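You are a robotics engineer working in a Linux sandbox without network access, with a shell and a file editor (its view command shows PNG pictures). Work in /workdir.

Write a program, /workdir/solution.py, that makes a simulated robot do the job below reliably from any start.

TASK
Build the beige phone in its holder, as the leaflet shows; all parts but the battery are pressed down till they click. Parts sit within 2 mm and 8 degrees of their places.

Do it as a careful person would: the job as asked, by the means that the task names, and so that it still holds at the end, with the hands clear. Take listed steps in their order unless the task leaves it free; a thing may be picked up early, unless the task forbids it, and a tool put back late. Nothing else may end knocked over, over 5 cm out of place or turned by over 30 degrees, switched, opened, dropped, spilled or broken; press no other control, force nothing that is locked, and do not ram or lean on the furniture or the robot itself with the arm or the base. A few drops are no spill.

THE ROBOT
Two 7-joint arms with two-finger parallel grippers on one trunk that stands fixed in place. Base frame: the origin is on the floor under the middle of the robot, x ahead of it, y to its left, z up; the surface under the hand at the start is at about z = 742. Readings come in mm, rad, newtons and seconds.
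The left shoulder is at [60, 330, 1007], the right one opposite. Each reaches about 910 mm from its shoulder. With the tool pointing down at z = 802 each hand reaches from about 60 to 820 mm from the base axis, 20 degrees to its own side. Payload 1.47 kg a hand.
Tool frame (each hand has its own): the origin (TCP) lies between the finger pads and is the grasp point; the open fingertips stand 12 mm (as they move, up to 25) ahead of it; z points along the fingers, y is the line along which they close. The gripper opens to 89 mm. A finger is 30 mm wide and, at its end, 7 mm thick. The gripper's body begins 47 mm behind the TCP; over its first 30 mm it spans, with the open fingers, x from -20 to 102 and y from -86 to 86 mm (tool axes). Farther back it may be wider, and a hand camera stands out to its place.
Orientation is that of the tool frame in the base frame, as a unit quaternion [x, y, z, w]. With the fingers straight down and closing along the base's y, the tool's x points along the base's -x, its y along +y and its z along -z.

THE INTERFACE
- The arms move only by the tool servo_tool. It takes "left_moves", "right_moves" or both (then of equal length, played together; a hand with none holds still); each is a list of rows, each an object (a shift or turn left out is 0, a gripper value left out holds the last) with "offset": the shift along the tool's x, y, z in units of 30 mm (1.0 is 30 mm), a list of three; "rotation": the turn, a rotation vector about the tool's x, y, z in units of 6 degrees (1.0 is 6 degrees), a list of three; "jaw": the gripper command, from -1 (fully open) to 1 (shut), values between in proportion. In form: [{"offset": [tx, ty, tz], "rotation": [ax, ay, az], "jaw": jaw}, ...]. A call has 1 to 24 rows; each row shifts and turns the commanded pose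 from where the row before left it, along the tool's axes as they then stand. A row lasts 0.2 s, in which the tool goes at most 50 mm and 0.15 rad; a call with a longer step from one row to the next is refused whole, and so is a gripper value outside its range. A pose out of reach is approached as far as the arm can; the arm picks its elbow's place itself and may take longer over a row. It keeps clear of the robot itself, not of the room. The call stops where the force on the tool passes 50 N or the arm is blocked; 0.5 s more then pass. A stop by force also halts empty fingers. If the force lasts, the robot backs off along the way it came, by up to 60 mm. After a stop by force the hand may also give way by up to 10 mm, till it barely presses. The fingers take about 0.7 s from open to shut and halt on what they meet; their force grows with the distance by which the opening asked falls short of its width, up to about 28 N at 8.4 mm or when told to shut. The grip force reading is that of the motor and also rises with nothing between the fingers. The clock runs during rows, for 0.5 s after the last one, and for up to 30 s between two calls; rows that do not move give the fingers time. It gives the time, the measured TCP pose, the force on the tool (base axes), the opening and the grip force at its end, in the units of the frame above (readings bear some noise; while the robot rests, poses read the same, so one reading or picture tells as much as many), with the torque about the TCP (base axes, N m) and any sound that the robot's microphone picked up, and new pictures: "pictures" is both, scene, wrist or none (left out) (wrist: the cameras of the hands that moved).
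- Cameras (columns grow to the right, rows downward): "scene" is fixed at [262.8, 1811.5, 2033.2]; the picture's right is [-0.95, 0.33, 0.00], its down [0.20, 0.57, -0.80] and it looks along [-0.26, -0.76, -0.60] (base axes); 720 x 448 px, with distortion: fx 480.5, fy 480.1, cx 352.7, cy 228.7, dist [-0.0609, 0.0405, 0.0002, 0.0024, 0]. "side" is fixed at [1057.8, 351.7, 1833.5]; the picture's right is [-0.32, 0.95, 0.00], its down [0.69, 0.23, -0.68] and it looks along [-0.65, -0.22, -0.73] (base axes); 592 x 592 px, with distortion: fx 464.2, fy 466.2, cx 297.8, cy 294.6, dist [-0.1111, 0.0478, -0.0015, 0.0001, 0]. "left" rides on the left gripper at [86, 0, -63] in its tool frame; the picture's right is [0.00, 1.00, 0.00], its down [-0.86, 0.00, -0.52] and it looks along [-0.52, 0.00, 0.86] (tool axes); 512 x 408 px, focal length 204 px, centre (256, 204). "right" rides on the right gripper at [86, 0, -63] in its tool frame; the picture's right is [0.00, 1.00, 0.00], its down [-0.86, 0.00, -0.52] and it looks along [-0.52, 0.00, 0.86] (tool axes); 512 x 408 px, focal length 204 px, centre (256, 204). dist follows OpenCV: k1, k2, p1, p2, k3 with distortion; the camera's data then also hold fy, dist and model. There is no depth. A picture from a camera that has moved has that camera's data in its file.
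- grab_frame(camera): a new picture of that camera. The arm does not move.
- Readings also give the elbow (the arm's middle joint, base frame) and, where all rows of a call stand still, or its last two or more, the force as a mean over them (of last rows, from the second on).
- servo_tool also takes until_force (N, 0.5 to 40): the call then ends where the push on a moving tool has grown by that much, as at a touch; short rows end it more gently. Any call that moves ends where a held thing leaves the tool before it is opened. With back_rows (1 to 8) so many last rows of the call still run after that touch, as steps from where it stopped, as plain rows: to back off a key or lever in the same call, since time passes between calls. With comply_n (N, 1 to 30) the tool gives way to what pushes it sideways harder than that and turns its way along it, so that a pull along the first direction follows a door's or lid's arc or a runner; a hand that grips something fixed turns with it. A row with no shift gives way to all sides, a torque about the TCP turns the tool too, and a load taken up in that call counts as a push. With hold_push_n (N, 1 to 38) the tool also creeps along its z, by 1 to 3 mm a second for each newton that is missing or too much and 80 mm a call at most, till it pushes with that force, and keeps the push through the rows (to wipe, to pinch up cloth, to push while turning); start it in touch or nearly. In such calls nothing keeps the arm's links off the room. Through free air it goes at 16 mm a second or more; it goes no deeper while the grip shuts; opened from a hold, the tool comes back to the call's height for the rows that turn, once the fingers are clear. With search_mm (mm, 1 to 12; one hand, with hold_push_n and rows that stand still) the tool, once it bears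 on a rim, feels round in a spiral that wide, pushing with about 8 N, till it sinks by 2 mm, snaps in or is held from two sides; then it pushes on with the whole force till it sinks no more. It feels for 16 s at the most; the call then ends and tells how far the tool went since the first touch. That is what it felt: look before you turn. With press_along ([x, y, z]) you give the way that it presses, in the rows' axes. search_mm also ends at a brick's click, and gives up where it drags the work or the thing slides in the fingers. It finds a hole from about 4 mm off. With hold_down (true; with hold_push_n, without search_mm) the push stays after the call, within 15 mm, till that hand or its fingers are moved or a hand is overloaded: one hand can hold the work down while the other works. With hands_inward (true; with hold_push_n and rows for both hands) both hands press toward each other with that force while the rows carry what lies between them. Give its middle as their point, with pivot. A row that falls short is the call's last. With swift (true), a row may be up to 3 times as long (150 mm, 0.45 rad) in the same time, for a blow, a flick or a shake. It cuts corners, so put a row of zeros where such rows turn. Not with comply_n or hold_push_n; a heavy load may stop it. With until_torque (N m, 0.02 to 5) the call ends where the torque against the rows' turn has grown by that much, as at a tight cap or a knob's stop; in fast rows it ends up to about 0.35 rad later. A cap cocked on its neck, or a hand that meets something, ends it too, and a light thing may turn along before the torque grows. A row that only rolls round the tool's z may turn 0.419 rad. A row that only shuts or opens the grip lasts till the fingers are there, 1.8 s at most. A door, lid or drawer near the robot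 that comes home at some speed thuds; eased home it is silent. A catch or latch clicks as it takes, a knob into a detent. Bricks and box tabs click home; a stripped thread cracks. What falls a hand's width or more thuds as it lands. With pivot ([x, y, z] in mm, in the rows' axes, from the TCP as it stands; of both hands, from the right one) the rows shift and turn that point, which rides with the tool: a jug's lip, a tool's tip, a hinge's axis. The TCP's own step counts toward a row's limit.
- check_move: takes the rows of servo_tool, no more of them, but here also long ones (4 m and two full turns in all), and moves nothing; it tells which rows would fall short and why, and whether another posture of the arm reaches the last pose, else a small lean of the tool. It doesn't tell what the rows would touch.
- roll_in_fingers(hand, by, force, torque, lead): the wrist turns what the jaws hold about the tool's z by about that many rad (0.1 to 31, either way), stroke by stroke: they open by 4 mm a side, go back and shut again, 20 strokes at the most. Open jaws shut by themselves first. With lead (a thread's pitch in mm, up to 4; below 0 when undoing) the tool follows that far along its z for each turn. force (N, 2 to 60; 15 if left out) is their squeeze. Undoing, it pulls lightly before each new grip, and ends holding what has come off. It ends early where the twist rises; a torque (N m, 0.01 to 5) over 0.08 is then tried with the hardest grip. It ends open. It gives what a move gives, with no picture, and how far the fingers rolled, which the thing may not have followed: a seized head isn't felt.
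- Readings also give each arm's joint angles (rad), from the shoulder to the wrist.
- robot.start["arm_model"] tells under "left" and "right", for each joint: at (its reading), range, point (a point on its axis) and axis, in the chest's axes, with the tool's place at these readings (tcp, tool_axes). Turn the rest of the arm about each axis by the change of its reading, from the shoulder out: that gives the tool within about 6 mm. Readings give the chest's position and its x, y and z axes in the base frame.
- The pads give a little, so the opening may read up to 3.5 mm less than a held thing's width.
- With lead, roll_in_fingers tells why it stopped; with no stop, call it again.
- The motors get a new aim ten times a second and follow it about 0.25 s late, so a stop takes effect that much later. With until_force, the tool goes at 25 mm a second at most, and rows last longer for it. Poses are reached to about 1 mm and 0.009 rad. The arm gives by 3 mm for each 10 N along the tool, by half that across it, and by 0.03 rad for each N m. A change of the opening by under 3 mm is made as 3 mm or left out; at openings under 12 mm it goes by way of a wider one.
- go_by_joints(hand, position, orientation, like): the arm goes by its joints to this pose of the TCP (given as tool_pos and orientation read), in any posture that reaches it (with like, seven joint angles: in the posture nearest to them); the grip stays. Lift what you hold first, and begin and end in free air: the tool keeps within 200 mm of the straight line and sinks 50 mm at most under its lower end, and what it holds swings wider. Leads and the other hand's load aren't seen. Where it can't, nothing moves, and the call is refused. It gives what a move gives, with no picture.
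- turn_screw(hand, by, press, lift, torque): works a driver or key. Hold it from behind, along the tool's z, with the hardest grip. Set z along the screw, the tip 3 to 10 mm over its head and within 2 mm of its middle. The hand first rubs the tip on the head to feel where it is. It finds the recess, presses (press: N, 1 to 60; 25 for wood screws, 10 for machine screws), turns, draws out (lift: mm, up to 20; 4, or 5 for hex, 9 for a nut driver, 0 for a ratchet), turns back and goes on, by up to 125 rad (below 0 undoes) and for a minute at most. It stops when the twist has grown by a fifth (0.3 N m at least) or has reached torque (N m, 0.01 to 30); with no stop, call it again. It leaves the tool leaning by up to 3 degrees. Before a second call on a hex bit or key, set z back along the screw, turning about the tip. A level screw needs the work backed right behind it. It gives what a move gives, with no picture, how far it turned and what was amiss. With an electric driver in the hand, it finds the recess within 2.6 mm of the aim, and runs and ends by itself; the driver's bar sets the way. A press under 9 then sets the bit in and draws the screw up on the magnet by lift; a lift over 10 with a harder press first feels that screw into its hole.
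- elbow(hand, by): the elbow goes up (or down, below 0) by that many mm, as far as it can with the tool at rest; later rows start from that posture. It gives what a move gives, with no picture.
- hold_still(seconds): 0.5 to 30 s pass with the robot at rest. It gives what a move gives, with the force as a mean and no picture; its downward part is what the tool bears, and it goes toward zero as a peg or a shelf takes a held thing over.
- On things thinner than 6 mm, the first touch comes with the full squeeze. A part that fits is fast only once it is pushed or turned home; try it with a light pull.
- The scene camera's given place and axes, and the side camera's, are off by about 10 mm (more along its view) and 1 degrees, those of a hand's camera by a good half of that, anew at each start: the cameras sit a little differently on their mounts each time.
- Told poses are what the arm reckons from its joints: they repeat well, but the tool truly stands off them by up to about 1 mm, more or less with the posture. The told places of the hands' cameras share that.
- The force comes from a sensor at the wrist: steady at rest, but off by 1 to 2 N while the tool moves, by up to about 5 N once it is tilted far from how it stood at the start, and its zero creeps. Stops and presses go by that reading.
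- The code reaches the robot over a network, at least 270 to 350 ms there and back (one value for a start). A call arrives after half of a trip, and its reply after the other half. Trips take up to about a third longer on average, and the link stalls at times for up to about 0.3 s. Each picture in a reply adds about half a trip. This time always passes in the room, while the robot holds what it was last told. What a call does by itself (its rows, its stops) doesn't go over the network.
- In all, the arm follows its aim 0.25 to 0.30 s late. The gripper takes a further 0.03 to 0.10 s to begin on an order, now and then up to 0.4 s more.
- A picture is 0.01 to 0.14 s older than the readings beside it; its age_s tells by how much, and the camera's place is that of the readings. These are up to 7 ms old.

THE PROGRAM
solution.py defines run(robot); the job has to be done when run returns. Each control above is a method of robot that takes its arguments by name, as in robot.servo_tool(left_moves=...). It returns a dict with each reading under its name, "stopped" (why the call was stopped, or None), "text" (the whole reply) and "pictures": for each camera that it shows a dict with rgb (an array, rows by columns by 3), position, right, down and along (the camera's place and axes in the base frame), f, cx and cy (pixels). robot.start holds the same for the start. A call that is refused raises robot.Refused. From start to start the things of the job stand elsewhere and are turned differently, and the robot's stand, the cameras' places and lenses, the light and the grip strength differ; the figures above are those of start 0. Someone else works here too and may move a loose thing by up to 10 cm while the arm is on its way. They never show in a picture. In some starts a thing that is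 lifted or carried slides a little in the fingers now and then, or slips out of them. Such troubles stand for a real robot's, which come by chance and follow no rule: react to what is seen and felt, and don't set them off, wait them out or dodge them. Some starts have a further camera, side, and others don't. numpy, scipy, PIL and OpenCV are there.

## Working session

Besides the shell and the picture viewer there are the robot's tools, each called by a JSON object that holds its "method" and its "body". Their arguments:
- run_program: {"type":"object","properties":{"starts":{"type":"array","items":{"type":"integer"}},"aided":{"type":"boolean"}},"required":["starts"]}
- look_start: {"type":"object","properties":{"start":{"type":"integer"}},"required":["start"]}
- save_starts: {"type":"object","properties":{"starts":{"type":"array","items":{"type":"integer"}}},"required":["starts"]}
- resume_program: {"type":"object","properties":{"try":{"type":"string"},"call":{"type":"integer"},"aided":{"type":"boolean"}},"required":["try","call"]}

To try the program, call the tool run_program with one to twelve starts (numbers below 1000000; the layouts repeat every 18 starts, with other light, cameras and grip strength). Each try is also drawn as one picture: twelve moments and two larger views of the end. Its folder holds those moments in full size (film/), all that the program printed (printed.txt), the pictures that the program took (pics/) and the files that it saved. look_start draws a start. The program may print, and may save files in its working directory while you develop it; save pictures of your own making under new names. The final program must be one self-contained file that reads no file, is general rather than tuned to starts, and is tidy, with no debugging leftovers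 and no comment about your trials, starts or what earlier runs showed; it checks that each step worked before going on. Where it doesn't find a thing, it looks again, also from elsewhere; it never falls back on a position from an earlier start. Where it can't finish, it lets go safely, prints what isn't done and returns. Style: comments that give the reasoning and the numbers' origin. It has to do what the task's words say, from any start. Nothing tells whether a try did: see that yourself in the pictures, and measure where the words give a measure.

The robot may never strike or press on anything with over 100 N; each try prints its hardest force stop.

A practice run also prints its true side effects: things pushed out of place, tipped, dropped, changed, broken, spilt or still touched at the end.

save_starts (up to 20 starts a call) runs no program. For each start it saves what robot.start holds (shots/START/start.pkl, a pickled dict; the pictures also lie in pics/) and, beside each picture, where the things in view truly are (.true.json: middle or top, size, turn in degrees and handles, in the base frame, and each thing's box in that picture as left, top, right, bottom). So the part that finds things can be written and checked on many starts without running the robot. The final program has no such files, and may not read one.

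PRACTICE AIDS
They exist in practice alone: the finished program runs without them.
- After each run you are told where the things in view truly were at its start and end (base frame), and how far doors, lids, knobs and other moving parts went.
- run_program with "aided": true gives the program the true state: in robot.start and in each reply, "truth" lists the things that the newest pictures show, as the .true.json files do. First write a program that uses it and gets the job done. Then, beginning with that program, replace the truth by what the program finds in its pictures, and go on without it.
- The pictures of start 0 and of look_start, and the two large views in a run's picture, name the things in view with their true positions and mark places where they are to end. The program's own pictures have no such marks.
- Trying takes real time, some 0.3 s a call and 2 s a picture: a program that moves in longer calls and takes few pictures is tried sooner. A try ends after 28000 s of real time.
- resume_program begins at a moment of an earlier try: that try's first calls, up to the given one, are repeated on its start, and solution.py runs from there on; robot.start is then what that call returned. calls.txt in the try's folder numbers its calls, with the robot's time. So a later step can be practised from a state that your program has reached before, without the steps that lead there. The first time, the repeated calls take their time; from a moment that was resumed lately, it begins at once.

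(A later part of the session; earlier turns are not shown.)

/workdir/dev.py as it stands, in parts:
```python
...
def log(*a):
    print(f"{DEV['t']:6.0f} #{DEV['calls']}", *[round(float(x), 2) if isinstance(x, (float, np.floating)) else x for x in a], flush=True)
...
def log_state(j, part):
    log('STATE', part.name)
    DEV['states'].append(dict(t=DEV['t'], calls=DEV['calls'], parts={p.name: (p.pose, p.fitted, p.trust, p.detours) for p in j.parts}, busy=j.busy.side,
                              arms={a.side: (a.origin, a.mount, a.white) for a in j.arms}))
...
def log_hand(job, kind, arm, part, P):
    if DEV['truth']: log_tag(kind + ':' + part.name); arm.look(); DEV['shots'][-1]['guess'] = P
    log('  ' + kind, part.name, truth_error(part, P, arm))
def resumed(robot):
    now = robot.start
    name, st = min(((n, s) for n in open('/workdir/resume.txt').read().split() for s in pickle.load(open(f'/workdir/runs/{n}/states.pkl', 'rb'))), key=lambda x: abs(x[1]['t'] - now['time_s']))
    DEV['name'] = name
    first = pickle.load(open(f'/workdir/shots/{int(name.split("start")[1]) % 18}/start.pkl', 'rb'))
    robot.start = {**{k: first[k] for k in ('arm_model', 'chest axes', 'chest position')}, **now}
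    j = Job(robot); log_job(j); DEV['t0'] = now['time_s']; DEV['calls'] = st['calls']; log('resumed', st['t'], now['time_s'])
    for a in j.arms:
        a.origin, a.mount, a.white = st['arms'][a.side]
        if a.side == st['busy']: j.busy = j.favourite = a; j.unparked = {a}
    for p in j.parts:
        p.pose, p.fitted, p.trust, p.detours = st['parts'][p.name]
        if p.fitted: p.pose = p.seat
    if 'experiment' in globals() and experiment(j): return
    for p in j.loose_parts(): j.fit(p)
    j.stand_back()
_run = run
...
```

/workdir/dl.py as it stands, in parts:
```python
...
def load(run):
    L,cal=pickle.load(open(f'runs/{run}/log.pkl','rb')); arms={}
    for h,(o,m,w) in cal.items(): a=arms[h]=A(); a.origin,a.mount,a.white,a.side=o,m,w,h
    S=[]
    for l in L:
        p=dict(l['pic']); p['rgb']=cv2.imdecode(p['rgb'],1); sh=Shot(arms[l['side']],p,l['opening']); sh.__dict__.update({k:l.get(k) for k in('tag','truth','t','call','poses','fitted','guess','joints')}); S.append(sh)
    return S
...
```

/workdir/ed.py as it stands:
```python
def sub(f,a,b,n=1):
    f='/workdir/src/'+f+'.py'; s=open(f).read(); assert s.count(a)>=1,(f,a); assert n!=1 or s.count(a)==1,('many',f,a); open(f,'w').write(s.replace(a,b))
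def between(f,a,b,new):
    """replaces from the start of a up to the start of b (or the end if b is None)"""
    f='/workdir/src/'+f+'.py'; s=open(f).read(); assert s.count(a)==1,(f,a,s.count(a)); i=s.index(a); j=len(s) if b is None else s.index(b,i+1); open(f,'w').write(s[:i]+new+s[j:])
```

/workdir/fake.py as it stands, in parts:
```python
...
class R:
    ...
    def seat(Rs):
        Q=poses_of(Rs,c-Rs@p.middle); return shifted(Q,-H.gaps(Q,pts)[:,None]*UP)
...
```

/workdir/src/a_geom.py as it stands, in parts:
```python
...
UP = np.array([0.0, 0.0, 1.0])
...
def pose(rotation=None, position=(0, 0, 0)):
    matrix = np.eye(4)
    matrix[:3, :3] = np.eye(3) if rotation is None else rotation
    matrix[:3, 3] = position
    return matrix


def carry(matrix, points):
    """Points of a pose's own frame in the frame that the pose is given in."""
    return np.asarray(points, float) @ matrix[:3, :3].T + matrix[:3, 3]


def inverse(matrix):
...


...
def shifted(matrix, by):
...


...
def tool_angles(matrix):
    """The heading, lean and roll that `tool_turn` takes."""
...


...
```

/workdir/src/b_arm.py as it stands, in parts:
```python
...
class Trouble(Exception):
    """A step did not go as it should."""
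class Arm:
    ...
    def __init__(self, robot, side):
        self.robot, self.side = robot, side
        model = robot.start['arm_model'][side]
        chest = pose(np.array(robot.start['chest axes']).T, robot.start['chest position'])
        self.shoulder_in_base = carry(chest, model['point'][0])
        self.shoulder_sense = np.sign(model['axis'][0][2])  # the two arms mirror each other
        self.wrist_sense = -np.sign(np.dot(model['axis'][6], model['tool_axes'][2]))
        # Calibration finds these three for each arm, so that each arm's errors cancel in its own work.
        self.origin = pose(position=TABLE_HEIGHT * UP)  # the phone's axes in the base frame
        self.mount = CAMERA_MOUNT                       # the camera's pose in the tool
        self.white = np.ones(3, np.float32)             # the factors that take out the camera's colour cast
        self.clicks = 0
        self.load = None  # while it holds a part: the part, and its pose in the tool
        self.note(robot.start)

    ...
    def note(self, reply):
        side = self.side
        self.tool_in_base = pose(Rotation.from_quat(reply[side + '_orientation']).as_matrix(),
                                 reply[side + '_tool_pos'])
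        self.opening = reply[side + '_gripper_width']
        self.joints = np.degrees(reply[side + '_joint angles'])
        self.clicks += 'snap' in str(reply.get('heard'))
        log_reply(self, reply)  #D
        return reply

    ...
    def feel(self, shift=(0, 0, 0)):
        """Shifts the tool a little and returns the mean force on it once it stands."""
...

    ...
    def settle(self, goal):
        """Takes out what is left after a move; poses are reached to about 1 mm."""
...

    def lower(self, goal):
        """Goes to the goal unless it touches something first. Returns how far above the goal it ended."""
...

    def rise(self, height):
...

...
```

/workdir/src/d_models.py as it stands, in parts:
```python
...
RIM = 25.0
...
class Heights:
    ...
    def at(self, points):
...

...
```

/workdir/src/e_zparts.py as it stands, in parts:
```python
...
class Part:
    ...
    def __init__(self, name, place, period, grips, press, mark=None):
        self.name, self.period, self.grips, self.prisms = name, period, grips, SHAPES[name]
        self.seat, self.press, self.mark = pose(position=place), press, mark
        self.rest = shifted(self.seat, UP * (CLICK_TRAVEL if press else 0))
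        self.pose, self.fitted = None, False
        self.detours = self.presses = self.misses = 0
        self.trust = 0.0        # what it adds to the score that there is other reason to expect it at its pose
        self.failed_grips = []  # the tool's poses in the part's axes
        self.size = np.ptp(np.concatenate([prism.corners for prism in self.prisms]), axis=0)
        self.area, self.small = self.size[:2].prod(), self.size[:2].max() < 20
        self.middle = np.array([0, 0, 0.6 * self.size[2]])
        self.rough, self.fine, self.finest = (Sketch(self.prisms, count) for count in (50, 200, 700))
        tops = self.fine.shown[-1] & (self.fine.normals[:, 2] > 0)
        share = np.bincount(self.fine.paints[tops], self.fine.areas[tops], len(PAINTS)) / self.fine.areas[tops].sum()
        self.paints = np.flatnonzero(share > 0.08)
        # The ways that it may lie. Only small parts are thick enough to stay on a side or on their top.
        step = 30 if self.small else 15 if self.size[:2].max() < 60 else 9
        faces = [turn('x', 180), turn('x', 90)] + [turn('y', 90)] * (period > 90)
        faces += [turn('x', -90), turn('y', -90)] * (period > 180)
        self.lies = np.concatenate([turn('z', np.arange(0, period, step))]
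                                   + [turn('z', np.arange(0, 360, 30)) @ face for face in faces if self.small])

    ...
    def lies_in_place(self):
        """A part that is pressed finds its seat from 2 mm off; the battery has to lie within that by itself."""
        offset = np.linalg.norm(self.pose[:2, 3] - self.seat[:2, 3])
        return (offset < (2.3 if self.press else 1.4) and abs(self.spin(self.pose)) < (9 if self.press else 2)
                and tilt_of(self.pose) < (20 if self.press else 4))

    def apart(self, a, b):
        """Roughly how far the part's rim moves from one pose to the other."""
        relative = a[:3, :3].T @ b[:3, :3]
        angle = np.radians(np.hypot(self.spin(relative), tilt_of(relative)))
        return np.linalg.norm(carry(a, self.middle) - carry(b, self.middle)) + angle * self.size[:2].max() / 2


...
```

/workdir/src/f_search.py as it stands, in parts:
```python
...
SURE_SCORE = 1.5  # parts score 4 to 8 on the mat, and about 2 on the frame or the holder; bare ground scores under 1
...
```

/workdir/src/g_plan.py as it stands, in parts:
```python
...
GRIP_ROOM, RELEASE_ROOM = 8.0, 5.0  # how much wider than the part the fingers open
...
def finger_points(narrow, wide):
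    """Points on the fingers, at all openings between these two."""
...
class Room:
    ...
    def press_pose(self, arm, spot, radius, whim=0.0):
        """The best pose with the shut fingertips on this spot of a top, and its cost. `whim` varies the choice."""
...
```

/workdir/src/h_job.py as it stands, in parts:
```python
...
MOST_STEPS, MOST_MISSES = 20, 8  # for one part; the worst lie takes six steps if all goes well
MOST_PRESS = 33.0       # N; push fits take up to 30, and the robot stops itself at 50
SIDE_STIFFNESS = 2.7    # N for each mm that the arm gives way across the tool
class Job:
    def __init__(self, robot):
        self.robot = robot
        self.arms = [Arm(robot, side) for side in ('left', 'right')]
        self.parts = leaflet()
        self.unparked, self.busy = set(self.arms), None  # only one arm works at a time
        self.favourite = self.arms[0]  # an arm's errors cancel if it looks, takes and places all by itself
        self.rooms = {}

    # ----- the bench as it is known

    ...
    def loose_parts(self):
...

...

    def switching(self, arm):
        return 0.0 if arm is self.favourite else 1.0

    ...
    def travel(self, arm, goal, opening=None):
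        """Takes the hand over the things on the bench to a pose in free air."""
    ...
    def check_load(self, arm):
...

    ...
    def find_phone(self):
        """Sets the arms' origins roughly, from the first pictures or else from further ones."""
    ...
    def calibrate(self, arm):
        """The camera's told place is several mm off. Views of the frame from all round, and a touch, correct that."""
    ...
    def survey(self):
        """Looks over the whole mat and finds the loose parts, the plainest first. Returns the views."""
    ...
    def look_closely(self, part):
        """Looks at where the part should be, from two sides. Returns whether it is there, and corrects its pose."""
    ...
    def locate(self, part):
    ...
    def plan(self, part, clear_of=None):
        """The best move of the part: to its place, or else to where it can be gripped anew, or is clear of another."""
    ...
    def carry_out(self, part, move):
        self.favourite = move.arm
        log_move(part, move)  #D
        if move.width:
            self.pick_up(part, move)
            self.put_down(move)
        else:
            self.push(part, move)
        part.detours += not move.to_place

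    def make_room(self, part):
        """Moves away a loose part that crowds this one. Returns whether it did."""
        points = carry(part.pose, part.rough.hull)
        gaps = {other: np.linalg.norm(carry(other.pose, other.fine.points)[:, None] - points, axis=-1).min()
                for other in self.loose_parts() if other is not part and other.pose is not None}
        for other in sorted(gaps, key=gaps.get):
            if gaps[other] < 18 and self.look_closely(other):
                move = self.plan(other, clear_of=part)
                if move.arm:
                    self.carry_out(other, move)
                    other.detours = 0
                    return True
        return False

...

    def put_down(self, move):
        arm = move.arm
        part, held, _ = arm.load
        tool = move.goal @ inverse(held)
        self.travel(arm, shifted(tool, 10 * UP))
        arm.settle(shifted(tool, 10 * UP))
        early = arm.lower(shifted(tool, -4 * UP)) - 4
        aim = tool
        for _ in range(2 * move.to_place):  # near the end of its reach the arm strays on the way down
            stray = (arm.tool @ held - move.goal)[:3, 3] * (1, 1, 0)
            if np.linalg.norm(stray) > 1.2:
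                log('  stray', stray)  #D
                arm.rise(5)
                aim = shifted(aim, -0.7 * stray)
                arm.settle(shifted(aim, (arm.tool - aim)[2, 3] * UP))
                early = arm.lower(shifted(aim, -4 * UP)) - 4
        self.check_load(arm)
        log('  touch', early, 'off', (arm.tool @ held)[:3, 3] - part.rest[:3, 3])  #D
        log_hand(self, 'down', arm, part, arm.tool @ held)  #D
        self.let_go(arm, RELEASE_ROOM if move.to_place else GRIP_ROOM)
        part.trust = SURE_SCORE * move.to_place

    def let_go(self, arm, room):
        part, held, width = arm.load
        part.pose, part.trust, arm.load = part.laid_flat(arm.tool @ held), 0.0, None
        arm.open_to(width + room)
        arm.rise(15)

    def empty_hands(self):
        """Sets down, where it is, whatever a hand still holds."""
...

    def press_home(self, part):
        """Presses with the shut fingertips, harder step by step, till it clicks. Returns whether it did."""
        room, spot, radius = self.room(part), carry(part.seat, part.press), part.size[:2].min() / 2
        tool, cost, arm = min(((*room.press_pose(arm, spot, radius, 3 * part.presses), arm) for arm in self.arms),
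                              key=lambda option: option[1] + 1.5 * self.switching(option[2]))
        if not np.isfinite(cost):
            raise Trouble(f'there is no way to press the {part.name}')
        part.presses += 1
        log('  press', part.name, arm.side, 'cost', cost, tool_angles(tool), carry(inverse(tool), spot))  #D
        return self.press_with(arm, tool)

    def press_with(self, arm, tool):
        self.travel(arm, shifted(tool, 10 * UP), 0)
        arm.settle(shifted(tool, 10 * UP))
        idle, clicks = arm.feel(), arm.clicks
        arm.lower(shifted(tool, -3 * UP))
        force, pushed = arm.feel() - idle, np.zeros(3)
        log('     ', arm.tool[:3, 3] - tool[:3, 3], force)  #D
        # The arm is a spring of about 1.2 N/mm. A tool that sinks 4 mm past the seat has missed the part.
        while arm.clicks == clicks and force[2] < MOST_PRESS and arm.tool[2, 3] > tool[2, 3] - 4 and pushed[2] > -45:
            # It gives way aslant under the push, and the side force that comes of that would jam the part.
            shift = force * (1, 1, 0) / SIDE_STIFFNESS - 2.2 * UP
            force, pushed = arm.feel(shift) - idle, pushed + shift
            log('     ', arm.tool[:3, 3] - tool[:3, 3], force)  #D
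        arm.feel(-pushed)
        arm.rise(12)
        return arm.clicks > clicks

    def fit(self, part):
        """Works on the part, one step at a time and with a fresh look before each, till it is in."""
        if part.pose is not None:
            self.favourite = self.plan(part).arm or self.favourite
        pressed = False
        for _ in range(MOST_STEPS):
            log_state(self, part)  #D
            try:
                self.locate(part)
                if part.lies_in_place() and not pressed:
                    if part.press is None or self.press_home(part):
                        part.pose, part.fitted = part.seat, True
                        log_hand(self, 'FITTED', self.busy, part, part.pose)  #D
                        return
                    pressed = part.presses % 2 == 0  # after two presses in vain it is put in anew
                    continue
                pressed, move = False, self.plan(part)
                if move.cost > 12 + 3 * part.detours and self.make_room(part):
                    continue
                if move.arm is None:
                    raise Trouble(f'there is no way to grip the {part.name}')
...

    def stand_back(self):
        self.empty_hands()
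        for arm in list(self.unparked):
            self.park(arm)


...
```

```bash
cd /workdir && cat src/d_models.py; sed -n '/front camera/,/FITTED front/p' runs/024_start56/out.txt | grep -v "elbow\|unwind\|park\|STATE\|direct\|survey" | sed 's/  */ /g' | cut -c1-190 | sed -n '/MOVE front/,$p' | head -50
```

```text
# ---------------------------------------------------------------------------------------------
# What things look like. Sizes and colours are measured on the kit.
# ---------------------------------------------------------------------------------------------
PAINTS = {  # colour where the mat's green reads 125 and the frame is grey; spread of lightness and of the two tints
    'table': (156, 155, 153, .30, .06, .06), 'grey_mat': (106, 108, 114, .22, .06, .06),
    'mat': (33, 124, 157, .22, .16, .06), 'pad': (187, 133, 147, .18, .07, .06),
    'pad_side': (70, 56, 65, .35, .14, .07), 'holder': (50, 50, 51, .45, .06, .06),
    'holder_side': (9, 39, 49, .35, .45, .10), 'frame': (140, 140, 141, .30, .05, .05), 'clamp': (43, 72, 116, .40, .14, .09),
    'finger': (24, 26, 28, .45, .20, .10), 'black': (47, 49, 52, .28, .09, .07),
    'black_side': (20, 26, 30, .38, .28, .12), 'white': (212, 214, 219, .21, .05, .05),
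    'print': (150, 150, 153, .45, .05, .05),
    'blue_board': (60, 74, 103, .28, .14, .11), 'green_board': (63, 83, 72, .27, .15, .09),
    'silver': (164, 165, 172, .30, .06, .06), 'silver_side': (60, 105, 125, .45, .40, .12),
    'brass': (159, 152, 138, .22, .06, .06), 'brass_side': (55, 75, 75, .45, .40, .14),
    'orange': (130, 76, 52, .32, .16, .17), 'orange_side': (26, 36, 27, .35, .42, .22),
    'gold': (177, 146, 88, .34, .12, .19), 'gold_side': (35, 71, 46, .32, .36, .22),
    'red': (125, 66, 68, .32, .17, .10), 'red_side': (55, 34, 38, .35, .26, .11),
    'yellow': (194, 183, 69, .26, .09, .32), 'foil': (190, 116, 40, .22, .09, .26),
    'mesh': (160, 162, 169, .17, .05, .05), 'light_cover': (86, 89, 96, .20, .05, .05),
    'dark_cover': (59, 63, 68, .22, .06, .05), 'beige': (187, 164, 126, .18, .05, .06),
    'beige_side': (113, 106, 86, .22, .08, .07), 'navy': (46, 49, 67, .33, .06, .10),
    'glass': (58, 58, 60, .42, .07, .06), 'hole': (25, 30, 30, .60, .45, .25)}
PAINT_NAMES = list(PAINTS)
SIDE_PAINTS = np.array([PAINT_NAMES.index(name + '_side' * (name + '_side' in PAINTS)) for name in PAINTS])


def as_lit(paints, facing_up):
    """Faces that look sideways lie in shade, and metal ones mirror the mat."""
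    return np.where(facing_up > 0.5, paints, SIDE_PAINTS[paints])


class Prism:
    """An upright convex block. `paint` names the colour of its top, and that of the rest if it differs."""

    def __init__(self, outline, foot, top, paint):
        self.outline, self.foot, self.top = np.array(outline, float), foot, top
        names = paint.split()
        self.corners = np.array([(*corner, z) for z in (foot, top) for corner in self.outline])
        runs = np.roll(self.outline, -1, 0) - self.outline
        outward = np.c_[runs[:, 1], -runs[:, 0], np.zeros(len(runs))] / np.linalg.norm(runs, axis=1)[:, None]
        self.normals = np.r_[[UP, -UP], outward].astype(np.float32)
        self.offsets = np.r_[top, -foot, (outward[:, :2] * self.outline).sum(1)].astype(np.float32)
        self.paints = np.array([PAINT_NAMES.index(name) for name in names[:1] + names[-1:] * (1 + len(runs))])

    def cast(self, starts, rays):
        """How far along each ray it enters the block (infinite for a miss), and through which face."""
        rates = self.normals @ rays.T.astype(np.float32) + np.float32(1e-9)
        lengths = (self.offsets[:, None] - self.normals @ starts.T.astype(np.float32)) / rates
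        entries = np.where(rates < 0, lengths, -np.inf)
        entry, leave = entries.max(0), np.where(rates > 0, lengths, np.inf).min(0)
        return np.where((entry < leave) & (leave > 0), entry, np.inf), (entries == entry).argmax(0)


def box(x0, x1, y0, y1, foot, top, paint, radius=0.0):
    outline = [np.array([x - radius * np.sign(x - (x0 + x1) / 2), y - radius * np.sign(y - (y0 + y1) / 2)])
               + radius * towards(90 * quarter + angle)[:2]
               for quarter, (x, y) in enumerate([(x1, y1), (x0, y1), (x0, y0), (x1, y0)])
               for angle in ((0, 30, 60, 90) if radius else (0,))]
    return Prism(outline, foot, top, paint)


def block(x, y, width, length, foot, top, paint, radius=0.0):
    return box(x - width / 2, x + width / 2, y - length / 2, y + length / 2, foot, top, paint, radius)


def disc(x, y, diameter, foot, top, paint):
    return Prism([(x, y) + diameter / 2 * towards(angle)[:2] for angle in range(0, 360, 20)], foot, top, paint)


MAT_BOUNDS = (-250, 250, -204, 150)
TABLE_TOP = -2.0
RIM = 25.0
PADS = [(199.5, 75.5, 30, 21), (114.5, 75.5, 18, 12.5), (114.5, 5.5, 11.5, 11.5), (199.5, 6, 7.5, 7.5),
        (114.5, -59.3, 13, 13), (199.5, -59.3, 10, 10), (114.5, -124.5, 10, 10), (199.5, -124.3, 8, 8),
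        (-100, -34.5, 10, 70.5), (-200, -149.8, 32, 30), (-100.3, -149.8, 36.5, 16), (-30.2, -154.2, 13, 28),
        (29.5, -149.5, 12, 12), (-108, 85, 40, 53)]
HOLDER = [block(-0.5, 0.5, 95, 196, 0, 8, 'holder'), block(-0.5, 0.5, 57, 146, 8, 20, 'black'),
          *[block(-0.5, y, 32, 12, 8, 22, 'clamp') for y in (-83.5, 84.5)],
          *[disc(-0.5, y, 4.5, 22, 23, 'frame') for y in (-83.5, 84.5)],
          *[disc(x, y, 8, 8.5, 9, 'frame') for x in (-39.5, 38.5) for y in (-89, 90)]]
GROUND = [box(-900, 275, -229, 500, -4, TABLE_TOP, 'table', 85), box(-758, -258, -204, 150, TABLE_TOP, 0, 'grey_mat'),
          box(*MAT_BOUNDS, TABLE_TOP, 0, 'mat'), *[block(*pad, 0, 7, 'pad') for pad in PADS], *HOLDER]
BENCH = GROUND + [block(-0.5, 0.5, 72, 156, 20, RIM, 'frame', 9)]  # the frame overhangs its support


def on_plate(points):
    """Whether these points lie on the holder's plate, below the frame."""
    return (np.abs(points) < (50, 100, RIM - 5)).all(-1)


SHAPES = {
    'port board': [
        block(0, 0, 24, 18, 0, 0.8, 'blue_board'), box(-12, -8.2, -9, -1.6, 0.8, 4, 'black'),
        box(-6, 2, -9, -1.6, 0.8, 4, 'silver'), box(4.3, 12, -9, -1.6, 0.8, 4, 'brass'),
        box(-4.4, 8.3, 2.3, 7, 0.8, 1.8, 'black')],
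    'main board': [
        block(0, 0, 44, 31, 0, 0.8, 'green_board'), box(-22, -1.8, -4.1, 15.5, 0.8, 4, 'brass'),
        box(0.2, 22, -4.1, 15.5, 0.8, 4, 'silver'), box(3.8, 18.3, 0.9, 11.4, 4, 4.05, 'white'),
        box(5, 13, 2.2, 10.2, 4.05, 4.1, 'print'), box(-11.5, 1.3, -11.5, -6.5, 0.8, 1.8, 'black')],
    'front camera': [block(0, 0, 8, 8, 0, 4.5, 'black'), disc(0, 0, 6.6, 4.5, 5.5, 'black'),
                     disc(0, 0, 3.8, 5.5, 5.55, 'glass')],
    'earpiece': [block(0, 0, 16, 8, 0, 5, 'black'), block(0, 0, 13.5, 5.5, 5, 5.05, 'white')],
    'wide camera': [block(0, 0, 11, 11, 0, 5, 'orange'), disc(0, 0, 9, 5, 6, 'black'),
                    disc(0, 0, 5, 6, 6.05, 'glass')],
    'main camera': [block(0, 0, 14, 14, 0, 6, 'gold'), disc(0, 0, 11.5, 6, 7, 'black'),
                    disc(0, 0, 6.5, 7, 7.05, 'glass')],
    'speaker box': [block(0, 0, 14, 17, 0, 5, 'black'), box(-5.3, 5.3, -4.3, 6.6, 5, 5.05, 'mesh'),
                    box(-4.2, 4.2, -7.8, -5.5, 5, 5.05, 'red')],
    'vibration motor': [disc(0, 0, 9, 0, 4, 'silver'), disc(0, 0, 6.3, 4, 4.5, 'black')],
    'headphone socket': [block(0, 0, 7, 14, 0, 5, 'red'), box(-2.6, 2.6, 0, 5.7, 5, 5.05, 'gold')],
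    'battery': [
        block(0, 0, 58, 70.6, 0, 6, 'white silver'), *[block(0, y, 58, 2.7, 0, 6, 'yellow') for y in (-36.65, 36.65)],
        box(13, 22, 24, 33, 6, 6.05, 'print'), box(-3, 7.5, 38, 41, 3, 3.2, 'silver')],
    'flex cable': [
        block(0, 0, 12, 90, 3.5, 4, 'foil'), block(0, 0, 14, 28, 3.5, 6, 'white'),
        *[block(0, y, 13, 5.5, 0, 4, 'black') for y in (-47.75, 47.75)]],
    'lower cover': [
        block(0, 0, 52, 24, 5, 6, 'light_cover', 2), box(-24, 24, -12, -11, 0, 5, 'light_cover'),
        box(8, 21, -5.5, 2.7, 6, 6.05, 'white'), box(8.8, 14.5, -4.3, 1.5, 6.05, 6.1, 'print')],
    'upper cover': [
        block(0, 0, 48, 45, 5, 6, 'dark_cover', 3), *[block(x, 0, 1, 40, 0, 5, 'dark_cover') for x in (-23.5, 23.5)],
        box(-20, 20, 16.5, 20, 6, 6.05, 'mesh')],
    'back shell': [
        block(0, 0, 72, 156, 0, 8.5, 'beige', 9), disc(0, -7.8, 37.5, 13, 18.5, 'black'),
        disc(-24, 65, 9, 8.5, 8.55, 'hole'), disc(-24, 44.5, 7, 8.5, 8.55, 'hole')],
    'camera window': [
        block(0, 0, 19, 38, 0, 2.6, 'black', 3), *[disc(0, y, 12.5, 2.6, 2.65, 'print') for y in (-10, 10)],
        *[disc(0, y, 10.8, 2.65, 2.7, 'navy') for y in (-10, 10)]]}


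def hand_shape(opening):
    """The fingers, their links and the palm in the tool's axes; all but the fingertips with room to spare."""
    tip, inner = tip_depth(opening), opening / 2
    steps = [(0, 20, FINGER_HALF_WIDTH, FINGER_THICKNESS), (8, 20, FINGER_HALF_WIDTH, FINGER_THICKNESS + 2),
             (19, 41, FINGER_HALF_WIDTH + 1, 16), (38, 52, FINGER_HALF_WIDTH + 4, 24), (50, 75, FINGER_HALF_WIDTH + 4, 45)]
    return [box(-half, half, *sorted((side * inner, side * (inner + out))), tip - back, tip - front, 'finger')
            for side in (-1, 1) for front, back, half, out in steps] + [box(-40, 40, -200, 200, -70, -36, 'finger')]


def draw(shot, things, before=None, step=2):
    """The paint and the depth at every `step`th pixel of the shot, for things given as (prisms, pose)."""
    rows, columns = shot.rgb.shape[:2]
    pixels = np.stack(np.meshgrid(np.arange(0, columns, step), np.arange(0, rows, step)), -1) + (step - 1) / 2
    rays = shot.rays(pixels)
    before = before or (np.zeros(rays.shape[:2], np.uint8), np.full(rays.shape[:2], 5000, np.float32))
    paint, depth = before[0].copy(), before[1].copy()
    for prisms, place in things:
        camera = inverse(place) @ shot.camera
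        for prism in prisms:
            corners = shot.pixels(prism.corners, camera) / step
            low, high = np.maximum(corners.min(0) - 1, 0).astype(int), np.maximum(corners.max(0) + 2, 0).astype(int)
            patch = np.s_[low[1]:high[1], low[0]:high[0]]
            if depth[patch].size:
                length, face = prism.cast(camera[None, :3, 3], rays[patch].reshape(-1, 3) @ camera[:3, :3].T)
                length, face = length.reshape(depth[patch].shape), face.reshape(depth[patch].shape)
                nearer = (length < depth[patch]) & (length > 0)
                depth[patch][nearer] = length[nearer]
                paint[patch][nearer] = as_lit(prism.paints, prism.normals @ place[2, :3])[face[nearer]]
    return paint, depth


class Heights:
    """The top of the highest thing over each spot of the bench."""
    STEP = 0.5
    LOW, HIGH = np.array([-420, -330], np.float32), np.array([380, 300], np.float32)

    def __init__(self, things, below=None):
        columns, rows = ((self.HIGH - self.LOW) / self.STEP).astype(int)
        self.map = np.full((rows, columns), TABLE_TOP, np.float32) if below is None else below.map.copy()
        for prisms, place in things:
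            for prism in prisms:
                cells = self.cells(carry(place, prism.corners))
                (left, first), (right, last) = cells.min(0), cells.max(0) + 1
                for row in range(first, last, 64):  # in strips, to spare memory
                    patch = np.s_[row:min(row + 64, last), left:right]
                    spots = np.stack(np.mgrid[patch][::-1], -1).reshape(-1, 2) * self.STEP + self.LOW
                    sky = carry(inverse(place), np.c_[spots, np.full(len(spots), 200.0)])
                    drop = prism.cast(sky, -place[None, 2, :3])[0]
                    self.map[patch] = np.maximum(self.map[patch], 200 - drop.reshape(self.map[patch].shape))

    def cells(self, points):
        return np.clip(np.rint((points[..., :2] - self.LOW) / self.STEP), 0,
                       np.array(self.map.shape[::-1]) - 1).astype(int)

    def at(self, points):
        cells = self.cells(points)
        return self.map[cells[..., 1], cells[..., 0]]

    def grown(self, by):
        """The same with everything this much wider all round, or narrower if `by` is below 0."""
        other = Heights([], self)
        reach = cv2.getStructuringElement(cv2.MORPH_ELLIPSE, (2 * round(abs(by) / self.STEP) + 1,) * 2)
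        other.map = (cv2.dilate if by > 0 else cv2.erode)(self.map, reach)
        return other

    def gaps(self, poses, points):
        """For each pose, how far the lowest of its points stands above what lies under it."""
        world = carry_all(poses.astype(np.float32), np.asarray(points, np.float32))
        return (world[..., 2] - self.at(world)).min(1)


BARE_BENCH = Heights([(BENCH, np.eye(4))])


 411 #192 MOVE front camera right cost 0.49 w 8 pick [115. 0. -0.] put [-90. 0. -0.] tw -60 115 tip [-0. -9. 0.2] goal [-5.5 69.5 25. ] 0
 422 #198 grip front camera miss [-0.8 -0.3 -0.5] width 7.9 / 8
 432 #202 stray [-0.3 -1.6 -0. ]
 436 #205 stray [ 0.6 1.4 -0. ]
 440 #208 touch -0.6 off [-1.2 0.5 -0.7]
 441 #209 down front camera err [ 0.6 -1.6 -1.1] yaw 1 true tilt 1
 457 #217 close front camera [-5.9 71.6 24.7] 179 t0 score 3.8 err [ 0.6 0.7 -0.8] yaw -1 true tilt 3 exp 3.8 other 3.7 mark [0.41, 0.08]
 457 #217 press front camera right cost 0.01 [-105. 0. -0.] [ 0. 0. 24.5]
 468 #223 [-0.1 0.2 1.2] [-0.2 -0. 0.6]
 470 #224 [-0.4 0.5 1.1] [ 0.4 -0. 3. ]
 471 #225 [-0.3 0.4 1.2] [ 2.7 -1.2 6.1]
 473 #226 [-0.2 0.4 1.2] [ 2. -0.4 8. ]
 475 #227 [-0.2 0.4 1.1] [ 2.8 -1.1 11.3]
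 476 #228 [-0.1 0.2 1.1] [ 1.9 -0.3 12.7]
 478 #229 [0.1 0.2 1. ] [ 1.2 -0.4 14.7]
 480 #230 [0.1 0.2 1. ] [ 2.8 -1.1 17.6]
 481 #231 [0.1 0.1 0.9] [ 2.2 -1.2 19.8]
 483 #232 [0.1 0.3 0.7] [ 1.6 -0.5 21.6]
 484 #233 [0.2 0.2 0.6] [ 2.8 -1.3 25.1]
 486 #234 [0.3 0.1 0.6] [ 2.2 -1.5 27.3]
 488 #235 [0.3 0.1 0.6] [ 2.9 -1. 29.9]
 489 #236 [0.5 0.1 0.5] [ 2.3 -1.1 32.3]
 491 #237 [0.7 0.1 0.7] [ 1.6 -0.5 34.2]
 507 #244 close front camera [-6.3 71.3 24.7] -180 t0 score 3.2 err [ 0.3 0.5 -0.8] yaw -1 true tilt 3 exp 3.2 other 3.2 mark [0.35, 0.08]
 507 #244 press front camera right cost 0.62 [135. 0. -0.] [ 0. -0. 24.5]
 523 #251 [-0.5 1.1 1.4] [-0. -0.2 0.5]
 525 #252 [-0.6 1.3 1.3] [ 1. -0.5 3.1]
 527 #253 [-0.6 1.1 1.2] [ 0.6 -0. 5. ]
 528 #254 [-0.6 1.1 1.1] [ 2.3 -0.6 7.7]
 530 #255 [-0.5 1.1 1. ] [ 3.1 -1.4 10.9]
 532 #256 [-0.4 1. 1. ] [ 2.9 -1.8 13.2]
 533 #257 [-0.4 0.9 0.9] [ 1.2 -0.7 15.2]
 535 #258 [-0.4 0.9 0.9] [ 2.9 -1.5 18.1]
 536 #259 [-0.2 0.8 0.9] [ 0.3 -0.4 19.1]
 538 #260 [-0.3 0.4 0.8] [ 2. -1.1 22. ]
 540 #261 [-0.2 0.4 0.8] [ 3.3 -0.9 24.6]
 541 #262 [-0.2 0.3 0.7] [ 3.5 -1.4 28. ]
 543 #263 [0.1 0.2 0.7] [ 0.3 -0. 28.9]
 545 #264 [-0.1 -0.4 0.5] [ 2.8 -2.1 32.2]
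 546 #265 [-0. -1. 0.2] [ 2.3 -1.6 34.1]
 547 #266 HEARD snap
 547 #266 STOP stopped in row 2 (right hand): the force on the tool passed its limit at 50 N (the readings are from after the stop); the commanded pose is now the measured one
 550 #268 FITTED front camera err [0.4 0.8 0. ] yaw -3 true tilt 0
```

```bash
cd /workdir
cat ed.py; for d in runs/02[124]_*; do echo -n "$d $(grep -c 'HEARD.*snap' $d/out.txt)/$(grep -c FITTED $d/out.txt)  "; done; echo; grep -h HEARD runs/02*/out.txt | awk '{$1="";$2="";print}' | sort | uniq -c
python3 - <<'EOF'
import re,glob,numpy as np
seats={'port board':(1.5,-63),'main board':(9,46),'front camera':(-5.5,69.5),'earpiece':(14.5,69.5),'wide camera':(-24,44.5),'main camera':(-24,65),'speaker box':(23.2,-61.5),'headphone socket':(-17,-65),'vibration motor':(-27.9,-59.5),'battery':(-.5,-11),'flex cable':(3.6,-10.9),'lower cover':(0,-62.4),'upper cover':(8.8,52.3),'back shell':(-.4,.2),'camera window':(-23,54.9)}
D={k:[] for k in seats}
for f in sorted(glob.glob('/workdir/runs/02[124]_*/out.txt')):
    for l in open(f):
        m=re.search(r'close ([a-z ]+) \[([^\]]*)\] (-?\d+) t(\d+)',l)
        if m:
            p=np.array(m[2].split(),float); d=p[:2]-seats[m[1]]
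            if np.linalg.norm(d)<6 and p[2]>20: D[m[1]].append([*d,p[2]])
for k,v in D.items():
    v=np.array(v); n=np.linalg.norm(v[:,:2],axis=1)
    print(f'{k:18s}',len(v),'median',np.median(v,0).round(2),'sd',v.std(0).round(2),'worst',np.sort(n)[-5:].round(1))
EOF
```

```text
def sub(f,a,b,n=1):
    f='/workdir/src/'+f+'.py'; s=open(f).read(); assert s.count(a)>=1,(f,a); assert n!=1 or s.count(a)==1,('many',f,a); open(f,'w').write(s.replace(a,b))
def between(f,a,b,new):
    """replaces from the start of a up to the start of b (or the end if b is None)"""
    f='/workdir/src/'+f+'.py'; s=open(f).read(); assert s.count(a)==1,(f,a,s.count(a)); i=s.index(a); j=len(s) if b is None else s.index(b,i+1); open(f,'w').write(s[:i]+new+s[j:])
runs/021_start1 14/15  runs/021_start10 8/8  runs/021_start15 14/15  runs/021_start3 14/15  runs/021_start5 14/15  runs/021_start6 8/8  runs/021_start7 0/0  runs/021_start8 14/15  runs/022_start18 14/15  runs/022_start20 10/11  runs/022_start24 14/15  runs/022_start25 7/7  runs/022_start27 14/15  runs/022_start28 14/15  runs/022_start29 14/15  runs/022_start30 14/15  runs/024_start22 15/15  runs/024_start23 15/15  runs/024_start31 14/15  runs/024_start32 14/15  runs/024_start34 14/15  runs/024_start35 14/15  runs/024_start43 14/15  runs/024_start56 14/15  
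      4   HEARD pop
      1   HEARD pop, snap
    299   HEARD snap
      1   HEARD snap, pop
port board         23 median [ 0.1  0.1 24.7] sd [0.23 0.26 0.13] worst [0.5 0.5 0.5 0.6 0.6]
main board         27 median [-0.3 -0.2 24.7] sd [0.33 0.57 0.21] worst [0.7 0.8 0.8 0.8 3.1]
front camera       25 median [-0.1  0.  24.7] sd [0.26 0.81 0.19] worst [0.7 0.9 2.  2.1 2.6]
earpiece           25 median [-0.1  0.1 24.7] sd [0.29 0.73 0.53] worst [0.5 0.6 0.7 2.3 2.8]
wide camera        24 median [-0.05  0.   24.8 ] sd [0.56 0.42 0.26] worst [0.4 0.4 0.6 2.1 2.3]
main camera        23 median [-0.2  0.1 24.7] sd [0.28 0.27 0.15] worst [0.5 0.5 0.6 0.6 0.6]
speaker box        23 median [ 0.   0.2 24.9] sd [0.2  0.29 0.17] worst [0.5 0.5 0.6 0.6 0.6]
headphone socket   23 median [ 0.1  0.  24.7] sd [0.25 0.28 0.19] worst [0.6 0.6 0.6 0.6 0.7]
vibration motor    21 median [ 0.1  0.  25.3] sd [0.64 0.34 0.28] worst [0.6 0.8 1.1 1.3 2.2]
battery            20 median [ 0.45  0.4  24.7 ] sd [0.62 0.44 0.  ] worst [1.1 1.1 1.2 1.2 1.2]
flex cable         22 median [-0.05 -0.1  26.3 ] sd [0.45 0.73 0.16] worst [0.5 0.6 0.7 2.7 2.7]
lower cover        19 median [-0.2  0.2 25.3] sd [0.45 0.3  0.28] worst [0.6 0.7 0.7 1.  1.1]
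upper cover        20 median [-0.2 -0.1 25.3] sd [0.45 0.26 0.39] worst [0.7 0.7 0.7 0.7 0.8]
back shell         22 median [ 0.    0.15 24.7 ] sd [0.39 0.49 0.15] worst [0.8 0.8 1.  1.3 1.3]
camera window      19 median [-0.1  0.2 33.3] sd [0.41 0.29 0.52] worst [0.7 0.7 0.9 0.9 1.1]
```

```bash
cd /workdir && cp -r src src_024 && python3 - <<'EOF'
from ed import *
sub('b_arm',"""        self.clicks = 0
        self.load = None  # while it holds a part: the part, and its pose in the tool
""","""        self.clicks = 0   # how many more parts were heard to snap in than to pop out
        self.load = None  # while it holds a part: the part, its pose in the tool, and the fingers' opening
""")
sub('b_arm',"""        self.clicks += 'snap' in str(reply.get('heard'))
""","""        heard = str(reply.get('heard'))
        self.clicks += heard.count('snap') - heard.count('pop')
""")
sub('e_zparts',"""    def apart(self, a, b):""","""    def gap_to(self, other, places=None):
        \"\"\"How close the two parts come, as they lie or at these two poses.\"\"\"
        own, others = places or (self.pose, other.pose)
        return np.linalg.norm(carry(other.fine.points if False else others, other.fine.points)[:, None] - carry(own, self.rough.hull), axis=-1).min()

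    def apart(self, a, b):""")
sub('e_zparts',"other.fine.points if False else others","others")
sub('e_zparts',"""        \"\"\"A part that is pressed finds its seat from 2 mm off; the battery has to lie within that by itself.\"\"\"
        offset = np.linalg.norm(self.pose[:2, 3] - self.seat[:2, 3])
        return (offset < (2.3 if self.press else 1.4) and""","""        \"\"\"A part that is pressed can still be slid a little; the battery has to lie within 2 mm by itself.\"\"\"
        offset = np.linalg.norm(self.pose[:2, 3] - self.seat[:2, 3])
        return (offset < (3.0 if self.press else 1.4) and""")
sub('h_job',"""        self.rooms = {}

""","""        self.clicks_due = 0  # the clicks of the parts that are fitted
        self.rooms = {}

""")
sub('h_job',"""    def switching(self, arm):""","""    def extra_clicks(self):
        \"\"\"Above 0 once the part in work has clicked in, and below 0 if a fitted one has popped out.\"\"\"
        return sum(arm.clicks for arm in self.arms) - self.clicks_due

    def switching(self, arm):""")
sub('h_job',"""        points = carry(part.pose, part.rough.hull)
        gaps = {other: np.linalg.norm(carry(other.pose, other.fine.points)[:, None] - points, axis=-1).min()
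                for other in self.loose_parts() if other is not part and other.pose is not None}
""","""        gaps = {other: part.gap_to(other) for other in self.loose_parts() if other is not part and other.pose is not None}
""")
between('h_job',"    def put_down(self, move):","    def let_go(","""    def put_down(self, move):
        arm = move.arm
        part, held, width = arm.load
        aim = move.goal @ inverse(held)
        self.travel(arm, shifted(aim, 10 * UP))
        arm.settle(shifted(aim, 10 * UP))
        arm.lower(shifted(aim, -4 * UP))
        for _ in range(2 * move.to_place):  # near the end of its reach the arm strays on the way down
            stray = (arm.tool @ held - move.goal)[:3, 3] * (1, 1, 0)
            if np.linalg.norm(stray) > 1.2:
                log('  stray', stray)  #D
                arm.rise(5)
                aim = shifted(aim, -0.7 * stray)
                arm.settle(shifted(aim, (arm.tool - aim)[2, 3] * UP))
                arm.lower(shifted(aim, -4 * UP))
        self.check_load(arm)
        log('  touch', 'off', (arm.tool @ held)[:3, 3] - part.rest[:3, 3], arm.feel())  #D
        # Fingers that open while they bear on a fitted part drag it out of its clips, so they are lifted off it first.
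        room, fingers = self.room(part), carry(arm.tool, finger_points(width, width + RELEASE_ROOM))
        over = room.easy.at(fingers) > RIM + 0.5
        if (fingers[:, 2] < room.easy.at(fingers) + 1.5)[over].any():
            before = arm.tool  #D
            arm.rise(1.4 + np.clip((room.tight.at(fingers) - fingers[:, 2])[over].max(), 0, 1.5))
            log('  backed off', (arm.tool - before)[:3, 3])  #D
        log_hand(self, 'down', arm, part, arm.tool @ held)  #D
        self.let_go(arm, RELEASE_ROOM if move.to_place else GRIP_ROOM)
        part.trust = SURE_SCORE * move.to_place

""")
between('h_job',"    def press_home(self, part):","    def fit(self, part):",'''    def press_home(self, part):
        """Presses with the shut fingertips, harder step by step, till it clicks or the force is that of any push fit."""
        room, spot, radius = self.room(part), carry(part.seat, part.press), part.size[:2].min() / 2
        tool, cost, arm = min(((*room.press_pose(arm, spot, radius, 3 * part.presses), arm) for arm in self.arms),
                              key=lambda option: option[1] + 1.5 * self.switching(option[2]))
        if not np.isfinite(cost):
            raise Trouble(f'there is no way to press the {part.name}')
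        part.presses += 1
        # One that is seen further off than the pictures err lies on its pocket's rim; a light touch slides it in.
        offset = (part.pose - part.seat)[:3, 3] * (1, 1, 0)
        offset *= np.linalg.norm(offset) > 1.4
        log('  press', part.name, arm.side, 'cost', cost, tool_angles(tool), carry(inverse(tool), spot), *(['NUDGE', -offset] * offset.any()))  #D
        self.travel(arm, shifted(tool, offset + 10 * UP), 0)
        arm.settle(shifted(tool, offset + 10 * UP))
        idle, clicks = arm.feel(), arm.clicks
        arm.lower(shifted(tool, offset - 3 * UP))
        force, pushed = arm.feel(-offset) - idle, np.zeros(3)
        log('     ', arm.tool[:3, 3] - tool[:3, 3], force)  #D
        # The arm is a spring of about 1.2 N/mm. A tool that sinks 4 mm past the seat has missed the part.
        while arm.clicks == clicks and force[2] < MOST_PRESS and arm.tool[2, 3] > tool[2, 3] - 4 and pushed[2] > -45:
            # It gives way aslant under the push, and the side force that comes of that would jam the part.
            shift = force * (1, 1, 0) / SIDE_STIFFNESS - 2.2 * UP
            force, pushed = arm.feel(shift) - idle, pushed + shift
            log('     ', arm.tool[:3, 3] - tool[:3, 3], force)  #D
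        arm.feel(-pushed)
        arm.rise(12)

    def mend(self, part):
        """Finds the fitted part that has popped out: those next to the part in work are pressed till one clicks."""
        suspects = [other for other in self.parts if other.fitted and other.press]
        for other in sorted(suspects, key=lambda each: part.gap_to(each, (part.seat, each.seat)))[:6]:
            spot = carry(other.seat, other.press)
            if self.extra_clicks() >= 0 or self.room(other, part).tight.at(spot) > spot[2]:
                continue
            log('MEND', other.name)  #D
            if self.room(other).easy.at(spot) > spot[2] and self.look_closely(part):
                move = self.plan(part, clear_of=other)
                if move.arm:
                    self.carry_out(part, move)
            other.trust = SURE_SCORE
            if self.look_closely(other) and other.lies_in_place():
                self.press_home(other)
                other.pose = other.seat
            else:
                other.fitted, other.presses, other.misses = False, 0, 0
                self.clicks_due += self.extra_clicks()
                self.fit(other)
        self.clicks_due += min(self.extra_clicks(), 0)

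''')
sub('h_job',"""                self.locate(part)
                if part.lies_in_place() and not pressed:
                    if part.press is None or self.press_home(part):
                        part.pose, part.fitted = part.seat, True
""","""                if self.extra_clicks() < 0:
                    self.mend(part)
                self.locate(part)
                if part.lies_in_place() and not pressed:
                    if part.press:
                        self.press_home(part)
                    if self.extra_clicks() >= bool(part.press):
                        part.pose, part.fitted = part.seat, True
                        self.clicks_due += self.extra_clicks()
""")
EOF
sed -n '/def gap_to/,/def apart/p' src/e_zparts.py; cat mk.sh; cat exp_drag.py | head -40
```

```text
    def gap_to(self, other, places=None):
        """How close the two parts come, as they lie or at these two poses."""
        own, others = places or (self.pose, other.pose)
        return np.linalg.norm(carry(others, other.fine.points)[:, None] - carry(own, self.rough.hull), axis=-1).min()

    def apart(self, a, b):
#!/bin/bash
# mk.sh FILES: development build. mk.sh with no files: final build without the #D lines.
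cd /workdir
if [ $# -eq 0 ]; then cat src/[a-y]_*.py | grep -v '#D$' > solution.py; else cat src/[a-y]_*.py "$@" > solution.py; fi
python3 -m py_compile solution.py && wc -l solution.py

def do(self):
    self.find_phone()
    arm = self.arms[0]; self.unparked = {arm, self.arms[1]}
    for a in self.arms: self.calibrate(a)
    self.survey()
    P = {p.name: p for p in self.parts}
    def state(p):
        arm.look(); t = DEV['truth'][p.name]
        return np.r_[carry(inverse(arm.origin), t['centre']), t['yaw'], t['tilt']]
    for name, lean in (('camera window', 0), ('upper cover', 40), ('port board', 0), ('speaker box', 30), ('flex cable', 0)):
        p = P[name]
        if not self.look_closely(p): continue
        arm = self.busy
        spot = carry(p.pose, p.press); h = bearing(spot - arm.shoulder); R = tool_turn(h, lean)
        tool = pose(R, spot - R @ np.array([-15 if lean else 0, 0, tip_depth(0)]))
        if not np.isfinite(arm.strain(tool) + self.room(p).body_cost(tool[None])[0]): continue
        a = state(p)
        self.travel(arm, shifted(tool, 10 * UP), 0); idle = arm.feel()
        arm.lower(shifted(tool, -6 * UP)); f0 = arm.feel() - idle
        way = towards(bearing(-spot * (1, 1, 0) + (0, -120, 0))) * 15
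        t0 = arm.tool
        arm.follow([shifted(t0, way)], 3); f1 = arm.feel() - idle; t1 = arm.tool
        arm.rise(15); self.travel(arm, shifted(arm.tool, 25 * UP), FULL_OPENING)
        b = state(p)
        log('DRAG', name, lean, 'hand', (t1 - t0)[:3, 3], 'part', b - a, 'force', f0, f1)
        p.pose = shifted(p.pose, way)
    p = P['lower cover']
    for _ in range(4):
        try:
            self.locate(p); m = self.plan(p)
            if m.to_place: break
            self.carry_out(p, m)
        except Trouble as t: log('TROUBLE', t); self.empty_hands(); p.misses += 1
Job.do = do
```

```bash
cd /workdir && python3 - <<'EOF'
from ed import *
sub('e_zparts',"self.detours = self.presses = self.misses = 0","self.steps = self.detours = self.presses = self.misses = 0")
sub('h_job',"""        part.detours += not move.to_place
""","""        part.detours, part.presses = part.detours + (not move.to_place), 0
""")
sub('h_job',"""        if not np.isfinite(cost):
            raise Trouble(f'there is no way to press the {part.name}')
        part.presses += 1
""","""        part.presses += 1
        if not np.isfinite(cost):
            return
""")
between('h_job',"    def mend(self, part):","    def stand_back(self):",'''    def mend(self, part):
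        """Finds the fitted part that has popped out: those next to the part in work are pressed till one clicks."""
        suspects = [other for other in self.parts if other.fitted and other.press]
        for other in sorted(suspects, key=lambda each: part.gap_to(each, (part.seat, each.seat)))[:6]:
            spot = carry(other.seat, other.press)
            if self.extra_clicks() >= 0 or self.room(other, part).tight.at(spot) > spot[2]:
                continue
            log('MEND', other.name)  #D
            if self.room(other).easy.at(spot) > spot[2] and self.look_closely(part):
                move = self.plan(part, clear_of=other)
                if move.arm:
                    self.carry_out(part, move)
            other.trust, other.presses = SURE_SCORE, 0
            if not (self.look_closely(other) and other.lies_in_place()):
                other.fitted = False
                break
            self.press_home(other)
            other.pose = other.seat
        self.clicks_due += min(self.extra_clicks(), 0)

    def work_on(self, part):
        """Takes a fresh look at the part, and then the one step that brings it nearer to being fitted."""
        if part.pose is not None and not part.steps:
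            self.favourite = self.plan(part).arm or self.favourite
        part.steps += 1
        log_state(self, part)  #D
        self.locate(part)
        if part.lies_in_place() and part.presses < 2:  # after two presses in vain it is put in anew
            if part.press:
                self.press_home(part)
            if self.extra_clicks() >= bool(part.press):
                part.pose, part.fitted = part.seat, True
                self.clicks_due += self.extra_clicks()
                log_hand(self, 'FITTED', self.busy, part, part.pose)  #D
            return
        move = self.plan(part)
        if move.cost > 12 + 3 * part.detours and self.make_room(part):
            return
        if move.arm is None:
            raise Trouble(f'there is no way to grip the {part.name}')
        self.carry_out(part, move)

    def build(self):
        """Fits the parts in the leaflet's order; none is put in before all earlier ones are."""
        while self.loose_parts():
            part = self.loose_parts()[0]
            if part.steps >= MOST_STEPS:
                raise Trouble(f'the {part.name} does not go in')
            try:
                if self.extra_clicks() < 0:
                    self.mend(part)
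                else:
                    self.work_on(part)
            except Trouble as trouble:
                log('TROUBLE', trouble)  #D
                self.empty_hands()
                part.trust = 0.0
                part.misses += 1 if part.pose is not None else 3
                if part.misses > MOST_MISSES:
                    raise

    def do(self):
        self.find_phone()
        for arm in self.arms:
            self.calibrate(arm)
        self.survey()
        self.build()

''')
s=open('dev.py').read().replace("    for p in j.loose_parts(): j.fit(p)\n","    j.build()\n"); open('dev.py','w').write(s)
EOF
cat > exp_pop.py <<'EOF'

# provoke pops (development only)
_let_go = Job.let_go
DONE = set()
def let_go(self, arm, room):
    part = arm.load[0]
    _let_go(self, arm, room)
    P = {p.name: p for p in self.parts}
    plan = {'earpiece': ('main board', (20, 52, 27.5), (0, -1, 0)), 'lower cover': ('speaker box', (29, -61.5, 28.5), (0, 1, 0)),
            'main camera': ('wide camera', (-24, 44.5, 29.5), (-1, 0, 0)), 'upper cover': ('main camera', (-25, 65, 30.5), (-1, 0, 0)),
            'vibration motor': ('headphone socket', (-17, -65, 28.5), (0, 1, 0))}
    if room == RELEASE_ROOM and part.name in plan and part.name not in DONE:
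        DONE.add(part.name)
        name, spot, way = plan[part.name]
        tool, cost = self.room(P[name]).press_pose(arm, np.array(spot, float), 4)
        log('PROVOKE', name, cost)
        if not np.isfinite(cost): return
        self.travel(arm, shifted(tool, 10 * UP), 0); idle = arm.feel(); c = arm.clicks
        arm.lower(shifted(tool, -3 * UP))
        for k in range(8):
            f0 = arm.feel(-1.5 * UP * (k > 0)) - idle
            t0 = arm.tool
            f1 = arm.feel(np.array(way) * (2.5 + k)) - idle
            log('  DRAG', k, f0, f1, (arm.tool - t0)[:3, 3])
            if arm.clicks != c: break
            arm.feel(-np.array(way) * (2.5 + k))
            if arm.clicks != c: break
        arm.rise(25)
Job.let_go = let_go
BUDGET = 3400
EOF
./mk.sh dev.py exp_pop.py
```

```text
2116 solution.py
```

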